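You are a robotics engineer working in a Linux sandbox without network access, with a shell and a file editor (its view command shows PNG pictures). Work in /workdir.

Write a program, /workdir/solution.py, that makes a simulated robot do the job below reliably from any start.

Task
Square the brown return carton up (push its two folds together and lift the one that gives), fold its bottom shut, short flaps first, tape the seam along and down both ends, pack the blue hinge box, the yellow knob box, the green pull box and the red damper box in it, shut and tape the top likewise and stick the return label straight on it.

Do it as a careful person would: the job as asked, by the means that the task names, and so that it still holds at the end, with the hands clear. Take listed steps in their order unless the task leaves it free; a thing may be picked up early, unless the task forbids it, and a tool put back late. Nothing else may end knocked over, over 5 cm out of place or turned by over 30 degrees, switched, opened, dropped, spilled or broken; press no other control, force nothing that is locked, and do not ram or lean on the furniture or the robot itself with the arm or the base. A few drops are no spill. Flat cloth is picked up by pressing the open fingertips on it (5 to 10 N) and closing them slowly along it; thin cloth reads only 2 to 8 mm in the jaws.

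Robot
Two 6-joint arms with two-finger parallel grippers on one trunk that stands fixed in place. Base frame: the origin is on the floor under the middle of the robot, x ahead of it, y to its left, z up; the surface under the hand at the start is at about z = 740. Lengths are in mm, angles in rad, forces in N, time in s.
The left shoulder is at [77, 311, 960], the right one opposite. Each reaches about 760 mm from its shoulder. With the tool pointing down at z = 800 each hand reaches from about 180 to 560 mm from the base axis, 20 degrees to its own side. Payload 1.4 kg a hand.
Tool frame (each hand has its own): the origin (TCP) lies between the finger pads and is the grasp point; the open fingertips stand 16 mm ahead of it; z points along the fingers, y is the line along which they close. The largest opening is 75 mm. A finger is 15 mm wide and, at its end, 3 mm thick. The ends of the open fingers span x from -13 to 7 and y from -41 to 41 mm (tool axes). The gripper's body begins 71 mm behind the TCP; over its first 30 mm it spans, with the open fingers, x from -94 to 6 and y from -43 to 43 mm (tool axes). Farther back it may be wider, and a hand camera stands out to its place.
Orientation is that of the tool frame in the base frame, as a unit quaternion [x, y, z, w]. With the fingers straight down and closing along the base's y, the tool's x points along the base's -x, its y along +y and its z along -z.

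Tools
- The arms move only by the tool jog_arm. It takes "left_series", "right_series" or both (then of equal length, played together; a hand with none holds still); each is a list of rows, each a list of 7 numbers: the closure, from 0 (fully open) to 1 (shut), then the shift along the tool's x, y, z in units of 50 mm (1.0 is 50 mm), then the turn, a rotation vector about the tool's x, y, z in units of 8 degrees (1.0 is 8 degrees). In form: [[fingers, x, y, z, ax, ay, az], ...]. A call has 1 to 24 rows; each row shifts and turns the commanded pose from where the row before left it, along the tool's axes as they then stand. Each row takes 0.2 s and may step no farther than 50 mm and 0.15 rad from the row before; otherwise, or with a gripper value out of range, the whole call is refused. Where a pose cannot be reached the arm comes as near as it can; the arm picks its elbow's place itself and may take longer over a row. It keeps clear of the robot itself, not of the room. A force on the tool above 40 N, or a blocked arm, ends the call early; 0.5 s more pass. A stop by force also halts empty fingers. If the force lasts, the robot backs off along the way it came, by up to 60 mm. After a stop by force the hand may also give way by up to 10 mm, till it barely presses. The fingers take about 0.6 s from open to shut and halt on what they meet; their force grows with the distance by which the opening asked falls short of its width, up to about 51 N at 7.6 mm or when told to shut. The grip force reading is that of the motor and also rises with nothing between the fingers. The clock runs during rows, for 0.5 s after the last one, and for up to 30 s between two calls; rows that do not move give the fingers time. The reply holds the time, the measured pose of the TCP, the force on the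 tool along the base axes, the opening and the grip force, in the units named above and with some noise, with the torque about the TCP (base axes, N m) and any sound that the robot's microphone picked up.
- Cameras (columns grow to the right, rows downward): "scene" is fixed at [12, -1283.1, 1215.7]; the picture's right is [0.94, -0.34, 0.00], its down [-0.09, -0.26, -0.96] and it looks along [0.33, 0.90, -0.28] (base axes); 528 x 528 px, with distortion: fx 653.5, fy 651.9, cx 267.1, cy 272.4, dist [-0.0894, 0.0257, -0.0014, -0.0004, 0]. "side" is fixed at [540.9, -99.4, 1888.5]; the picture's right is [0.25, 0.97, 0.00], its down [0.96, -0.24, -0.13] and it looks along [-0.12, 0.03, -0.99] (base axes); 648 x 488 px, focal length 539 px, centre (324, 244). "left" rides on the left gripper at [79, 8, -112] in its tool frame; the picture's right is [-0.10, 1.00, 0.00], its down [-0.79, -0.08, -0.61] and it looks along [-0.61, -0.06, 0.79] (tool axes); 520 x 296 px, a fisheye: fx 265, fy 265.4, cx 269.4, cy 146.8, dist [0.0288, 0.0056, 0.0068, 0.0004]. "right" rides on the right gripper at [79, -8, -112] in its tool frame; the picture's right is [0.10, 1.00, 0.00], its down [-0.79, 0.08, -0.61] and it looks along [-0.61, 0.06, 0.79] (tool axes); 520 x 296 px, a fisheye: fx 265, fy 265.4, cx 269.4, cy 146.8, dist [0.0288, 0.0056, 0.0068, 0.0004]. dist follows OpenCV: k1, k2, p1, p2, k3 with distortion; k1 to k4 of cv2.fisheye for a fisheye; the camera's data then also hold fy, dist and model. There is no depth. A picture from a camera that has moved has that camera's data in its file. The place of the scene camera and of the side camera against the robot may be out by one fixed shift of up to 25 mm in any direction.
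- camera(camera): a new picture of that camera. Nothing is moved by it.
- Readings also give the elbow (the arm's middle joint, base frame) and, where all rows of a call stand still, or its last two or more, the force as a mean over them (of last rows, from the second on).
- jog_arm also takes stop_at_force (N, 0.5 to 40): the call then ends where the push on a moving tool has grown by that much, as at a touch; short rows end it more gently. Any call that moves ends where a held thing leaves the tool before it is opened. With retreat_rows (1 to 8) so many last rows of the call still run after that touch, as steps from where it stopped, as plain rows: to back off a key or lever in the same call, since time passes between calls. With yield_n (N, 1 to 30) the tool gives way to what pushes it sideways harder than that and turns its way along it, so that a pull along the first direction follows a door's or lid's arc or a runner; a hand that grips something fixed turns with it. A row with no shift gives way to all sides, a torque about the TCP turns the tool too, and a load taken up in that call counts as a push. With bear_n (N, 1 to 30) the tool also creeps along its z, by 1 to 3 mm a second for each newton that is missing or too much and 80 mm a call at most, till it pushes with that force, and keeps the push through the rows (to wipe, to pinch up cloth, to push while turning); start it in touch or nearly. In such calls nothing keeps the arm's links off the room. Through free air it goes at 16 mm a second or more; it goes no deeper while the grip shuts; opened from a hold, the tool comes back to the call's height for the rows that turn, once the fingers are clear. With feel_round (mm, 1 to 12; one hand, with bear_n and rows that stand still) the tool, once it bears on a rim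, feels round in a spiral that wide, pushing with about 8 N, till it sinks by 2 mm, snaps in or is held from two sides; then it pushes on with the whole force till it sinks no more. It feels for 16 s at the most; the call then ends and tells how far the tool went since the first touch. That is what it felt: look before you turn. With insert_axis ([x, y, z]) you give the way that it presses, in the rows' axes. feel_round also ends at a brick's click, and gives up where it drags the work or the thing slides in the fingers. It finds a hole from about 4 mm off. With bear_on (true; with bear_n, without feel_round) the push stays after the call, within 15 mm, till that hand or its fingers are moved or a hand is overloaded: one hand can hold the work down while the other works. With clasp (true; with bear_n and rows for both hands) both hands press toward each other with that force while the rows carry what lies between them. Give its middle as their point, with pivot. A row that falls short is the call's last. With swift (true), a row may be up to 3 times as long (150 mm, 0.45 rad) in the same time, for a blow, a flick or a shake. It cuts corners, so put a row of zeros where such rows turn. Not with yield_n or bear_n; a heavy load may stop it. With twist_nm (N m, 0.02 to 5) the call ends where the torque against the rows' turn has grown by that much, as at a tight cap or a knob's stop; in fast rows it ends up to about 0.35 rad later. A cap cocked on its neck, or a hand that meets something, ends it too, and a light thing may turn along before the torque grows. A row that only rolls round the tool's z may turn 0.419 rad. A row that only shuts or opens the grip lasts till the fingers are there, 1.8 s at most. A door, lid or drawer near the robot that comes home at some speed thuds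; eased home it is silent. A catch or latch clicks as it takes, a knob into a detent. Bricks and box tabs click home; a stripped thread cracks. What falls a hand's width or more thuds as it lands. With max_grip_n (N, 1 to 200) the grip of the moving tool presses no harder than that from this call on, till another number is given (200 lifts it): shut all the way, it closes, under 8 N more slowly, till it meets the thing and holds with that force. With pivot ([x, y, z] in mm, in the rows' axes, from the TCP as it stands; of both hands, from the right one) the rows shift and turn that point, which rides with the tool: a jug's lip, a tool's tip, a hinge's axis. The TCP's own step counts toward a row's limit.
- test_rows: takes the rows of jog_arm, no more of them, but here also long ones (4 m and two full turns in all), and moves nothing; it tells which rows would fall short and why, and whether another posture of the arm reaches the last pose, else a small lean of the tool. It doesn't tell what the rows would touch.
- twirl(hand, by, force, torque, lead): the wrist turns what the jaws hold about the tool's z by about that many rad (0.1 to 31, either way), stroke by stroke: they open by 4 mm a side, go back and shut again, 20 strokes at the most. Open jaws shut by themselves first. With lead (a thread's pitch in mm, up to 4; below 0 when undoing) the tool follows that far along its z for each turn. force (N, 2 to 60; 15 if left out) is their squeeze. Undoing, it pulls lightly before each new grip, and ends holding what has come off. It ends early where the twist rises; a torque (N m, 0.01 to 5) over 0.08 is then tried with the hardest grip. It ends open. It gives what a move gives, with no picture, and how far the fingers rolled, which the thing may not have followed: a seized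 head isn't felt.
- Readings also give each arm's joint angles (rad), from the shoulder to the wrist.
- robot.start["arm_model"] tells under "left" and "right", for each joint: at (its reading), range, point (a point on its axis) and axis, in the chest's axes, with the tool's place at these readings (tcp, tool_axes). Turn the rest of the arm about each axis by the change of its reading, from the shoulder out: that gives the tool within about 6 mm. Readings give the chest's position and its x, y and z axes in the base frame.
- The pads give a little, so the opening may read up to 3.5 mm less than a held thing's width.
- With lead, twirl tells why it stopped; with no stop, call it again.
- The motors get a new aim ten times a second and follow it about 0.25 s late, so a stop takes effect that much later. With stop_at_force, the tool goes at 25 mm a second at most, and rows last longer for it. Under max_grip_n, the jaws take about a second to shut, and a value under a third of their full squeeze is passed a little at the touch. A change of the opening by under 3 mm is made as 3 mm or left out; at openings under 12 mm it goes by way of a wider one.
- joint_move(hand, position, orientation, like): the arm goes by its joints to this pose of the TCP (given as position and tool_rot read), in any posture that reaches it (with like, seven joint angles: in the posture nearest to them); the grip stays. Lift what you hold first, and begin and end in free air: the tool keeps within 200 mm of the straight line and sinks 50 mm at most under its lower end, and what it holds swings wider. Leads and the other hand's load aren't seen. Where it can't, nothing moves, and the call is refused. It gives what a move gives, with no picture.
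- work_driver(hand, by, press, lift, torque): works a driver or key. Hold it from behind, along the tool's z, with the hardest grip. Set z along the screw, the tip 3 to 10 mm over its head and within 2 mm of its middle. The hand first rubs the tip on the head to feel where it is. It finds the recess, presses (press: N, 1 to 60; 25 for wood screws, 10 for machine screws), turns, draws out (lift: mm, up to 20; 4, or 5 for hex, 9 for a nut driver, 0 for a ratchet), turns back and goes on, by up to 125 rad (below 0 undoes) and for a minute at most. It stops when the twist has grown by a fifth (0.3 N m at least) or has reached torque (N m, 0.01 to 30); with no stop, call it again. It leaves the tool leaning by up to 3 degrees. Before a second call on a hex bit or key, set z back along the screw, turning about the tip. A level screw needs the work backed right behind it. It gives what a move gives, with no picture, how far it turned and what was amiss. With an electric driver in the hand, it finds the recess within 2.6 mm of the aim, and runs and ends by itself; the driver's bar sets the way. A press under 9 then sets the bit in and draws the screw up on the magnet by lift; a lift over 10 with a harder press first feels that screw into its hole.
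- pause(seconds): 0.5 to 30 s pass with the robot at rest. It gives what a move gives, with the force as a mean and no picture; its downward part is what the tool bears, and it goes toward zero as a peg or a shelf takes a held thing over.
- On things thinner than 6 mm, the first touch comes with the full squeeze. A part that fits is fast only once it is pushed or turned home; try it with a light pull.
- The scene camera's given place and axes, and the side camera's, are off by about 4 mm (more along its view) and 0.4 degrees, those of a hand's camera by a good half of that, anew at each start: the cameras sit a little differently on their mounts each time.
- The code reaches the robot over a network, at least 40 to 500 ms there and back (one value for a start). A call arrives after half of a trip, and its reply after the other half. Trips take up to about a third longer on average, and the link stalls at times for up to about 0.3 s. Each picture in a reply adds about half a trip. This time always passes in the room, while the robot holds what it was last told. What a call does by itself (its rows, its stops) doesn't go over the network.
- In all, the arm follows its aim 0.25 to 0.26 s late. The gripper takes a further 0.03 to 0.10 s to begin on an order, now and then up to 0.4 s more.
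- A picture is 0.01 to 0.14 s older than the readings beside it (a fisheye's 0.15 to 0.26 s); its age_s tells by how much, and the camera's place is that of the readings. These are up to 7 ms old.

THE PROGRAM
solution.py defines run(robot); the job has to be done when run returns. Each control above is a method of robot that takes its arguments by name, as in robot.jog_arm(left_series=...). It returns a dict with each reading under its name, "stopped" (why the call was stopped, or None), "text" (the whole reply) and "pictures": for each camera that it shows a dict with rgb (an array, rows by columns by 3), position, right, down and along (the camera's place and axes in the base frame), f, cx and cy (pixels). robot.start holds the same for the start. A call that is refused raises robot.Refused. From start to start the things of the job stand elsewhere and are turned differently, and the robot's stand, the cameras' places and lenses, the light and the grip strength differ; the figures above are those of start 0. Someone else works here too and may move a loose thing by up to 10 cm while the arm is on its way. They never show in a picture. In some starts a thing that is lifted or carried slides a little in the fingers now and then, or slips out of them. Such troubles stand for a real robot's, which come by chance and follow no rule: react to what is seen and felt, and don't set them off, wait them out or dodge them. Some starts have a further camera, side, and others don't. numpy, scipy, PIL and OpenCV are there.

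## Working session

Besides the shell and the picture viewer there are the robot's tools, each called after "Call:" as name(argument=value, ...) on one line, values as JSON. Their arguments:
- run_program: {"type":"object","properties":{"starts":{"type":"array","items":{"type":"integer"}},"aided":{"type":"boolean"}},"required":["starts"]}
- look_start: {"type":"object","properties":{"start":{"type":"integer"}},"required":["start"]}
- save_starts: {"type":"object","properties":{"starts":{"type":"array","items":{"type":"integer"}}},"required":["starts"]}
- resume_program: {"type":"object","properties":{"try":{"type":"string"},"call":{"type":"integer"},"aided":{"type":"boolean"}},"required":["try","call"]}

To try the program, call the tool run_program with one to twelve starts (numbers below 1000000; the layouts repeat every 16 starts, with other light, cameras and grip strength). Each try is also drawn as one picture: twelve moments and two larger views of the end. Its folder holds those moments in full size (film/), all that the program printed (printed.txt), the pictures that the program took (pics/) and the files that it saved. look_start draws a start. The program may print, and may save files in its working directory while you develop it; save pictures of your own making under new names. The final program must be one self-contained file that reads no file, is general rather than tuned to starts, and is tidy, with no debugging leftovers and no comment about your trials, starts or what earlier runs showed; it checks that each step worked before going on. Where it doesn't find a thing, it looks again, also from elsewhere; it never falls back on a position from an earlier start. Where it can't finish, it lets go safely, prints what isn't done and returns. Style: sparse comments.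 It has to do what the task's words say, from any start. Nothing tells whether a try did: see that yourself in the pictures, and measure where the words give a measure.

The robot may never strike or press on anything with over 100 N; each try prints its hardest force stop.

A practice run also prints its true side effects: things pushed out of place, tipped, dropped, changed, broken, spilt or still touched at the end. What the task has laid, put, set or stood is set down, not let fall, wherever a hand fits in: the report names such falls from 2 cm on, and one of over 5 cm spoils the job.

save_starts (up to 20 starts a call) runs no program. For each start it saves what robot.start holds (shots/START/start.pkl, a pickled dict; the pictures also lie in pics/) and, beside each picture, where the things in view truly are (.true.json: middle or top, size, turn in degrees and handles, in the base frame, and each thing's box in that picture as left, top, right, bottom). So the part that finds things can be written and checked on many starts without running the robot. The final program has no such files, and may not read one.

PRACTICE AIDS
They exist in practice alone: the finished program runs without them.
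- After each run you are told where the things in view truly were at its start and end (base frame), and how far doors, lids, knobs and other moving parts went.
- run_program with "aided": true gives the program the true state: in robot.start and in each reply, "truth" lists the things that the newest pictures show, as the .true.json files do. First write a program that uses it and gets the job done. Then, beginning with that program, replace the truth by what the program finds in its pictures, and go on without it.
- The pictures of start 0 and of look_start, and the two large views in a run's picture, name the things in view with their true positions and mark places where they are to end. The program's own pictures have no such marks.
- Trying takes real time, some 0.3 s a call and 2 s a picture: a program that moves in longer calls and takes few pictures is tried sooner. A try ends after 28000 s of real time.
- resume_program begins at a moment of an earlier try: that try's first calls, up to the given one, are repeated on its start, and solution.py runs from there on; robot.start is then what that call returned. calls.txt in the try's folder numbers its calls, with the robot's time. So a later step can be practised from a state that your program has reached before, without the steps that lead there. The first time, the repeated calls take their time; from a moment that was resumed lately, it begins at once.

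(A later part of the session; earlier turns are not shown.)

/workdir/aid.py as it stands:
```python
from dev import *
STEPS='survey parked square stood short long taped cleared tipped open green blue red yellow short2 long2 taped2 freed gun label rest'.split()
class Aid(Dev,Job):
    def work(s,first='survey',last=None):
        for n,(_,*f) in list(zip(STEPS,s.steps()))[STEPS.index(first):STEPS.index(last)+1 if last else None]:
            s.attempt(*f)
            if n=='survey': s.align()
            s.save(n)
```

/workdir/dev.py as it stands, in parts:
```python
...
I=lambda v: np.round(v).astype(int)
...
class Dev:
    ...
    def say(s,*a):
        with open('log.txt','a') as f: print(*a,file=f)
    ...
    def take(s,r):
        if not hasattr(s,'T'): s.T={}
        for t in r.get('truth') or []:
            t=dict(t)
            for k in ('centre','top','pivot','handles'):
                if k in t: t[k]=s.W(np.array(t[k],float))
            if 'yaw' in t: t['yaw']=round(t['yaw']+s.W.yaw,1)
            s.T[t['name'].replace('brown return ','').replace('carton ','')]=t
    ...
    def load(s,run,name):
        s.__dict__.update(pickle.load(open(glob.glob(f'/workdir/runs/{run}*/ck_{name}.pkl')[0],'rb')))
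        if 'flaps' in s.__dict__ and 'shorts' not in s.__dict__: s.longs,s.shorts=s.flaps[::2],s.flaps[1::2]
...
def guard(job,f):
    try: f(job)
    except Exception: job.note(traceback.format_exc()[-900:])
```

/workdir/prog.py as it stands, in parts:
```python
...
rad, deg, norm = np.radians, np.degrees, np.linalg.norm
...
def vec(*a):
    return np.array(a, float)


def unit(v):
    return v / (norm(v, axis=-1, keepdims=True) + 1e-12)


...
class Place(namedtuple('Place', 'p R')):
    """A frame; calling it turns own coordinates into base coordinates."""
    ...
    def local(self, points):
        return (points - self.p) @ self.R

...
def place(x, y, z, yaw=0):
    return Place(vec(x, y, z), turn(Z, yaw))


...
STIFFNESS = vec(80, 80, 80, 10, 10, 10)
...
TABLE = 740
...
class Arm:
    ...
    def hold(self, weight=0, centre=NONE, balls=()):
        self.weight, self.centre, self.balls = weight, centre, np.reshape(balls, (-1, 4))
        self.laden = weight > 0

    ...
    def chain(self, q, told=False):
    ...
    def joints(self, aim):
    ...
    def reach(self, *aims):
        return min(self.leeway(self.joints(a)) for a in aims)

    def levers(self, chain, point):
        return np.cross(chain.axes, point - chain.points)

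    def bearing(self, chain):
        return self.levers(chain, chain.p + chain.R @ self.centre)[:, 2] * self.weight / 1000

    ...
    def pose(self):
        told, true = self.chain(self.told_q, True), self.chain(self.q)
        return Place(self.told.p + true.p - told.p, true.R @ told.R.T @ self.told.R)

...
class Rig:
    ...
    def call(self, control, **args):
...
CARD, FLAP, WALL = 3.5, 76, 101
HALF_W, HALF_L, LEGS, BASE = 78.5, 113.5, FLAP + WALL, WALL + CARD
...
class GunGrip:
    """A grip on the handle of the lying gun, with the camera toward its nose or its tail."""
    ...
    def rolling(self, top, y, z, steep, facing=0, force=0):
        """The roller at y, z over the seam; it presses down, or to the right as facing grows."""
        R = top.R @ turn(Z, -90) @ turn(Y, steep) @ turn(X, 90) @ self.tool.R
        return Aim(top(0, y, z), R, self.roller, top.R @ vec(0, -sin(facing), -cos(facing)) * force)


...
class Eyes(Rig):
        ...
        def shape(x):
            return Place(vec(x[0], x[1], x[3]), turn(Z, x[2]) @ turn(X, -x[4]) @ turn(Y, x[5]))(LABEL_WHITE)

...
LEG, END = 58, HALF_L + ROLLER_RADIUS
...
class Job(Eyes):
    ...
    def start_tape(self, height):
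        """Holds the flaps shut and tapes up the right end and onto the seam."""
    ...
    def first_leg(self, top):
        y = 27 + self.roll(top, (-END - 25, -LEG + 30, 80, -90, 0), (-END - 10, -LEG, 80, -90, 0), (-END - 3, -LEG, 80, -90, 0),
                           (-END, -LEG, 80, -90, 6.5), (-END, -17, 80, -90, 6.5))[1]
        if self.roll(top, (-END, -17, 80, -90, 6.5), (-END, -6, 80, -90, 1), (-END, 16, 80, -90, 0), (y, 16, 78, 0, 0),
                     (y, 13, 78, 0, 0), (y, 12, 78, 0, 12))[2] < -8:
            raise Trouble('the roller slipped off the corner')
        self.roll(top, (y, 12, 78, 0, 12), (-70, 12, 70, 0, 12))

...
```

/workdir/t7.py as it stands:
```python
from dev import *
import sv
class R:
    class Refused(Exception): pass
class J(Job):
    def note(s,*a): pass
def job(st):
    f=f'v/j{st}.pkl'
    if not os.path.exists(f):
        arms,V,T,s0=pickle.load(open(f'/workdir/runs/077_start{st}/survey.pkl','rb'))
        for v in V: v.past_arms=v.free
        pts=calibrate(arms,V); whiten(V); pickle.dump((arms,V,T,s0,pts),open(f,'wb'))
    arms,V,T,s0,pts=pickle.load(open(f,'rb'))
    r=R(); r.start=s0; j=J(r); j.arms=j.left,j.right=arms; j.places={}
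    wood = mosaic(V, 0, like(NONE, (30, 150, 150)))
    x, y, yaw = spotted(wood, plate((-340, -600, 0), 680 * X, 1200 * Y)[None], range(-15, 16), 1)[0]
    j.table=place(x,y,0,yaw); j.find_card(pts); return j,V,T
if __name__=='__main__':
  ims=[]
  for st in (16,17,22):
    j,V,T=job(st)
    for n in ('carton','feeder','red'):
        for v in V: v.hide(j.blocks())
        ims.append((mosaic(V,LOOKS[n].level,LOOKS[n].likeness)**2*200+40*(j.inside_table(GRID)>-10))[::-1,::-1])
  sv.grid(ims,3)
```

```bash
cd /workdir; cat > t21.py <<'E'
from dev import *
from scipy.optimize import minimize
import t7
D=pickle.load(open(glob.glob('runs/098*/probe.pkl')[0],'rb')); S=np.array([bool(d['stop']) for d in D])
A=Arm('right',pickle.load(open('shots/0/start.pkl','rb')))
def feats(d):
    c=A.chain(d['q'],True); J=A.levers(c,c.p); C=J.T@(J/STIFFNESS[:,None])/1000
    u=unit(d['lag'])
    return dict(lag=norm(d['lag']),rot=deg(norm(d['rot'])),F=norm(d['F']),Fz=-d['F'][2],Fu=-d['F']@u,res=norm(d['lag']+C@d['F']),Czz=C[2,2],
      **{f'dq{i}':deg(d['dq'][i]) for i in range(6)},**{f'q{i}':deg(d['q'][i]) for i in range(6)},lx=d['lag'][0],ly=d['lag'][1],tilt=deg(norm(np.cross(d['rot'],d['R'][:,2]))),tz=d['R'][2,2])
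Fs=[feats(d) for d in D]; K=list(Fs[0]); out=[]
def lr(ks):
    Xm=np.array([[f[k] for k in ks] for f in Fs]); m,s=Xm.mean(0),Xm.std(0); Z_=np.c_[(Xm-m)/s,np.ones(len(S))]; y=2*S-1.
    r=minimize(lambda w:np.logaddexp(0,-y*(Z_@w)).sum()+.003*w@w,np.zeros(Z_.shape[1])); w=r.x
    return round(r.fun,1),int(((Z_@w>0)!=S).sum()),ks,np.round(w[:-1]/s/abs(w[0]/s[0]),2),round((w[-1]-w[:-1]@(m/s))/abs(w[0]/s[0]),1)
for n in (1,2,3):
    for o in sorted((lr(ks) for ks in combinations(K,n)),key=lambda o:o[0])[:5]: print(*o)
E
python3 t21.py
```

```text
25.9 13 ('tilt',) [1.] -7.9
29.6 13 ('lag',) [1.] -48.5
30.7 12 ('dq3',) [-1.] -6.4
40.7 18 ('lx',) [-1.] -9.6
42.1 19 ('rot',) [1.] -11.3
6.7 2 ('lag', 'Fu') [ 1.  -4.5] -28.5
8.8 4 ('lag', 'Fz') [ 1.  -4.4] -29.5
9.7 3 ('lag', 'F') [ 1.  -4.3] -28.5
11.8 5 ('lx', 'tilt') [-1.   6.4] -54.8
15.3 7 ('lag', 'dq2') [1.  5.4] -39.6
4.8 0 ('lag', 'Fu', 'dq0') [ 1.  -4.5  3.9] -28.5
5.6 0 ('lag', 'Fu', 'dq5') [ 1.  -4.6 -0.6] -29.5
5.6 1 ('lag', 'Fu', 'q1') [ 1.  -4.2 -0. ] -30.4
5.6 1 ('lag', 'Fu', 'tilt') [ 1.  -4.8  0.6] -32.1
5.7 0 ('lag', 'Fz', 'q1') [ 1.  -3.7 -0.1] -33.2
```

```bash
cd /workdir
cat > solution.py <<'E'
import sys; sys.path.insert(0,'/workdir')
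from aid import *
class B(Aid):
    log=False
    def play(s,paths,**o):
        try: super().play(paths,**o)
        finally:
            r=s.right
            if s.log and r in paths: s.say('  m',round(29+4.5*norm(r.force)-norm(r.sent.p-r.told.p)),I(r.sent.p-r.told.p),I(r.force),I(s.rim(LEGS+CARD).local(r.pose(TAPING.roller))))
def main(b):
    b.load('095_start32','long'); b.take(b.robot.start); r=b.right; rb=b.robot
    top=b.start_tape(LEGS); a=r.aim
    def jm(P):
        t=b.clock; y=b.call('joint_move',hand='right',position=P.p.tolist(),orientation=Rotation.from_matrix(P.R).as_quat().tolist()); r.sent=P; return round(b.clock-t,1)
    P0=r.sent
    for dz in (0,25,12,12,12,6,0,0,6,12,12):
        P=Place(P0.p+dz*Z,P0.R); t=jm(P); b.say('jm',dz,t,'lag',I(P.p-r.told.p),I(r.force))
    jm(P0)
    b.log=True
    with suppress(Trouble): b.first_leg(top)
def run(robot): guard(B(robot),main)
E
```

```text
(no output)
```

Call:
resume_program(try="095_start32", call=465, aided=true)

```text
start 32: the program ran to its end; ended at 957 s after 66 calls; force stops 0; side effects: return carton back bottom is still touched; return carton front bottom is still touched; rc gun is still touched; picture: runs/099_start32/film.png
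truly, at the start (base frame, mm): brown return carton middle [417.0, -74.0, 742.0], turned -14.0 degrees; blue hinge box middle [365.0, 320.0, 759.0], turned 141.0 degrees; brown return carton inside top [406.0, -117.0, 818.0], turned -14.0 degrees; yellow knob box middle [632.0, 295.0, 759.0], turned -140.0 degrees; green pull box middle [611.0, 143.0, 755.0], turned -161.0 degrees; red damper box middle [434.0, 185.0, 754.0], turned -39.0 degrees; return label middle [471.0, -536.0, 815.0], turned -78.0 degrees; label feeder middle [496.0, -530.0, 777.0], turned -78.0 degrees; red tape gun middle [468.0, -315.0, 769.0], turned -12.0 degrees; brown return carton left bottom flap middle [362.0, -148.0, 748.0], turned to 0.0 degrees (shut 90.0, open 0.0); brown return carton front bottom flap middle [395.0, -160.0, 742.0], turned to 0.0 degrees (shut 90.0, open 0.0)
truly, at the end (base frame, mm): brown return carton middle [365.0, -104.0, 866.0], turned -84.0 degrees; blue hinge box middle [365.0, 320.0, 759.0], turned 141.0 degrees; brown return carton inside top [441.0, -96.0, 911.0], turned -84.0 degrees; yellow knob box middle [632.0, 295.0, 759.0], turned -140.0 degrees; green pull box middle [522.0, 380.0, 755.0], turned -170.0 degrees; red damper box middle [468.0, 265.0, 754.0], turned -5.0 degrees; return label middle [471.0, -536.0, 815.0], turned -78.0 degrees; brown return carton front bottom flap middle [402.0, -100.0, 924.0], turned to 79.8 degrees (shut 90.0, open 0.0); brown return carton back bottom flap middle [479.0, -87.0, 923.0], turned to 81.4 degrees (shut 90.0, open 0.0); brown return carton left bottom flap middle [434.0, -20.0, 911.0], turned to 93.5 degrees (shut 90.0, open 0.0); red tape gun middle [445.0, -243.0, 997.0], turned -111.0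 degrees; brown return carton right bottom flap middle [447.0, -167.0, 910.0], turned to 94.1 degrees (shut 90.0, open 0.0); brown return carton back wall middle [517.0, -83.0, 866.0], turned to 88.0 degrees (shut 90.0, open 0.0); brown return carton left wall middle [429.0, 18.0, 866.0], turned to 92.0 degrees (shut 90.0, open 0.0); brown return carton right wall middle [453.0, -205.0, 866.0], turned to 92.0 degrees (shut 90.0, open 0.0); brown return carton front top flap middle [365.0, -104.0, 778.0], turned to -0.2 degrees (shut 90.0, open 0.0)
truly, parts that move: brown return carton left bottom flap turns from 90 (shut) to 0 (open) degrees: 0 at the start, 0 to 154.2 on the way, 93.5 at the end; brown return carton front bottom flap turns from 90 (shut) to 0 (open) degrees: 0 at the start, -1.2 to 90.4 on the way, 79.8 at the end; brown return carton back bottom flap turns from 90 (shut) to 0 (open) degrees: 0 at the start, -10.3 to 90.5 on the way, 81.4 at the end; brown return carton left top flap turns from 90 (shut) to 0 (open) degrees: 0 at the start, 0 to 0 on the way, 0 at the end; brown return carton front top flap turns from 90 (shut) to 0 (open) degrees: 0 at the start, -1.3 to 7.5 on the way, -0.2 at the end; brown return carton left wall turns from 90 (shut) to 0 (open) degrees: 2 at the start, 2 to 135 on the way, 92 at the end; brown return carton back top flap turns from 90 (shut) to 0 (open) degrees: 0 at the start, -0.4 to 2.9 on the way, 1.8 at the end; brown return carton right top flap turns from 90 (shut) to 0 (open) degrees: -0 at the start, -0 to -0 on the way, -0 at the end
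```

```bash
cd /workdir; cut -c1-130 runs/099*/log.txt | sed 's/  */ /g; s/\[ /[/g'
```

```text
[465 875s] off [-6.2 -5.3 1.6]
[477 892s] found gun [315 -400 -80] err [-3 -1 0] q86
[481 901s] found gun hover [318 -404 -80] err [0 -5 0] q80
[485 907s] gun r [291 -348 764] miss [-2 1 -2] [0 0 0] F [0 0 -1] o 22
[499 922s] hub 7768 0.09
[502 932s] flattened l [415 -75 912] miss [11 -6 9] [-2 -2 0] F [-1 3 21] o 37
[503 932s] carton [354 -102 866] yaw -84 tilt 90 | bb 90 bt 2 fb 90 lb 94 lw 92 rb 94 rw 92 | red tape gun [455 -307 1100] -76
jm 0 0.9 lag [-3 -1 40] [0 0 -3]
jm 25 0.9 lag [-7 -1 53] [1 0 -6]
jm 12 1.0 lag [-5 -1 39] [1 0 -3]
jm 12 0.8 lag [-5 -1 40] [1 -1 -4]
jm 12 0.9 lag [-5 -1 40] [-1 1 -2]
jm 6 0.9 lag [-3 0 39] [0 1 -4]
jm 0 0.9 lag [-3 -1 38] [2 1 -3]
jm 0 0.9 lag [-3 -1 39] [0 0 -4]
jm 6 0.9 lag [-3 -1 46] [-1 0 -5]
jm 12 0.9 lag [-5 0 51] [0 0 -6]
jm 12 0.8 lag [-5 -1 51] [0 0 -5]
 m 6 [-4 1 39] [-1 -1 -4] [7 -147 -26]
 m 2 [-2 0 39] [0 0 -2] [2 -143 -36]
 m 11 [-2 1 35] [-1 -1 -4] [2 -141 -41]
 m 5 [-1 0 38] [-1 -1 -3] [0 -138 -53]
 m 8 [0 0 35] [0 0 -3] [0 -135 -56]
 m 6 [1 1 40] [0 -1 -4] [-1 -129 -58]
 m 8 [-2 11 44] [-1 -3 -4] [0 -125 -59]
 m 5 [-5 22 49] [0 -5 -4] [1 -123 -59]
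 m 8 [-9 32 54] [0 -8 -5] [1 -121 -59]
 m 4 [-10 29 61] [2 -7 -7] [-1 -120 -53]
[529 955s] heard: rip
 m 0 [-10 29 62] [2 -6 -6] [-2 -120 -46]
[530 956s] stopped in row 1 (right hand): the arm was blocked; the commanded pose is now the measured one heard: snap
[530 956s] at r [19 -22 149 -33 102 -11] p [444 -215 1049] told [442 -211 1071] sent [432 -177 1166] F [0 0 -3] o 22
[531 956s] carton [356 -105 866] yaw -84 tilt 90 | bb 82 bt 2 fb 80 lb 94 lw 92 rb 94 rw 92
 m 42 [0 0 0] [0 0 -3] [-28 -132 -69]
```

```bash
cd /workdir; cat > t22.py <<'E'
from dev import *
s0=pickle.load(open('shots/0/start.pkl','rb')); A=Arm('right',s0); Lf=Arm('left',s0)
def margin(g,aim,Fy,Fz):
    A.hold(*g.load); c=A.chain(A.joints(aim)); J=A.levers(c,c.p)
    f=aim.force*0+Fy*vec(0,1,0)+Fz*Z
    tq=A.levers(c,aim.point)@f/1000+A.bearing(c)
    lag=(tq/STIFFNESS)@J; lag[2]*=1.07
    return 29+4.5*norm(f+5.2*Z)-norm(lag)
def rate(lean,x,y,yaw,steep=80):
    g=GunGrip(-56,lean,True); out=[]
    for h in (LEGS,BASE):
        top=place(x,y,TABLE+h+CARD,yaw)
        m=min(margin(g,g.rolling(top,-END,z,steep),6.5,1) for z in (-58,-17))
        free=min(margin(g,g.rolling(top,-END,z,steep),0,f) for z,f in((-58,0),(16,1)))
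        r1=A.reach(*[g.rolling(top,*a) for a in [(-END-25,-28,steep),(-END,-58,steep),(-END,16,steep),(-70,12,70),(20,12,55),(105,12,30),(END+5,0,15)]])
        low=next((s for s in range(0,31,5) if A.reach(*[g.rolling(top,END+5,z,s) for z in (-10,-58)])>4),99)
        cut=A.reach(*[g.rolling(top,*a) for a in [(END+6,-58,30),(END+25,-48,55),(END+90,30,55)]])
        out+=[m,free,r1,low,cut]
    return I(out)
if __name__=='__main__':
  print(rate(4,445,-85,5),rate(4,433,-85,5))
  for lean in (4,-10,-20,-30):
    for yaw in (5,15,25,35):
        for x,y in ((445,-85),(445,-45)): print(lean,yaw,y,*rate(lean,x,y,yaw))
E
python3 t22.py
```

```text
[-21 -10  21   0  20 -20  -8  15   5  20] [-21  -9  19   0  19 -20  -7  15   0  19]
4 5 -85 -21 -10 21 0 20 -20 -8 15 5 20
4 5 -45 -25 -7 -8 25 -8 -24 -5 -8 25 6
4 15 -85 -20 -15 26 0 26 -18 -13 15 0 26
4 15 -45 -27 -15 25 0 25 -26 -12 16 0 25
4 25 -85 -15 -15 32 0 30 -12 -13 16 0 18
4 25 -45 -24 -17 31 0 32 -22 -15 17 0 25
4 35 -85 -8 -11 28 0 23 -5 -9 14 10 8
4 35 -45 -18 -15 33 0 28 -15 -13 19 0 15
-10 5 -85 -23 -5 -8 30 -8 -24 -5 -8 25 -8
-10 5 -45 -27 -2 -8 99 -8 -29 -2 -8 99 -8
-10 15 -85 -23 -11 12 0 13 -23 -11 12 0 15
-10 15 -45 -30 -10 2 15 -8 -31 -10 11 15 7
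-10 25 -85 -19 -12 18 0 21 -19 -12 18 0 21
-10 25 -45 -28 -13 17 0 20 -28 -13 17 0 20
-10 35 -85 -15 -10 23 0 27 -14 -10 23 0 27
-10 35 -45 -24 -13 23 0 27 -24 -13 23 0 27
-20 5 -85 -21 1 -8 99 -8 -23 0 -8 99 -8
-20 5 -45 -25 4 -8 99 -8 -28 3 -8 99 -8
-20 15 -85 -22 -4 -8 25 -8 -23 -6 3 20 -8
-20 15 -45 -28 -4 -8 99 -8 -31 -5 -8 99 -8
-20 25 -85 -20 -7 8 0 14 -21 -8 8 0 14
-20 25 -45 -28 -7 8 0 -8 -30 -9 8 5 13
-20 35 -85 -17 -6 13 0 19 -17 -7 13 0 19
-20 35 -45 -26 -8 13 0 19 -27 -9 13 0 19
-30 5 -85 -16 9 -28 99 -8 -20 7 -22 99 -8
-30 5 -45 -20 11 -33 99 -8 -25 9 -27 99 -8
-30 15 -85 -18 4 -8 99 -8 -21 2 -8 99 -8
-30 15 -45 -24 4 -8 99 -8 -27 2 -8 99 -8
-30 25 -85 -18 1 -2 25 -8 -20 -1 2 20 -8
-30 25 -45 -25 1 -8 99 -8 -28 -2 -8 99 -8
-30 35 -85 -18 0 5 15 14 -19 -2 5 15 14
-30 35 -45 -25 -1 5 15 -8 -27 -3 5 15 13
```

```bash
cd /workdir && ls && wc -l src/*.py
```

```text
__pycache__
aid.py
cal.py
cal2.py
cal3.py
cal4.py
crop.py
dev.py
dry.py
ed.py
exp_flip2.py
exp_long.py
exp_over.py
exp_square.py
exp_stand.py
exp_tape1.py
exp_tape2.py
final.py
flaplib.py
fliplib.py
fr.py
gunlib.py
la
lay.py
lb
lg
lib.py
lib0.py
ll
mk.py
mk_final.py
mm
mock.py
ov.py
pics
prog.py
runs
sheet.py
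shots
sol_aid.py
solution.py
src
src_087
start0
sv.py
t.py
t10.py
t11.py
t12.py
t13.py
t14.py
t15.py
t16.py
t17.py
t18.py
t19.py
t2.py
t20.py
t21.py
t22.py
t3.py
t4.py
t5.py
t6.py
t7.py
t8.py
t9.py
tr.py
v
  176 src/a_geom.py
  154 src/b_arm.py
  180 src/c_rig.py
  264 src/d_sight.py
  103 src/e_things.py
  268 src/g_eyes.py
  339 src/h_job.py
  169 src/i_tape.py
  157 src/j_pack.py
  106 src/k_label.py
   81 src/m_work.py
 1997 total
```

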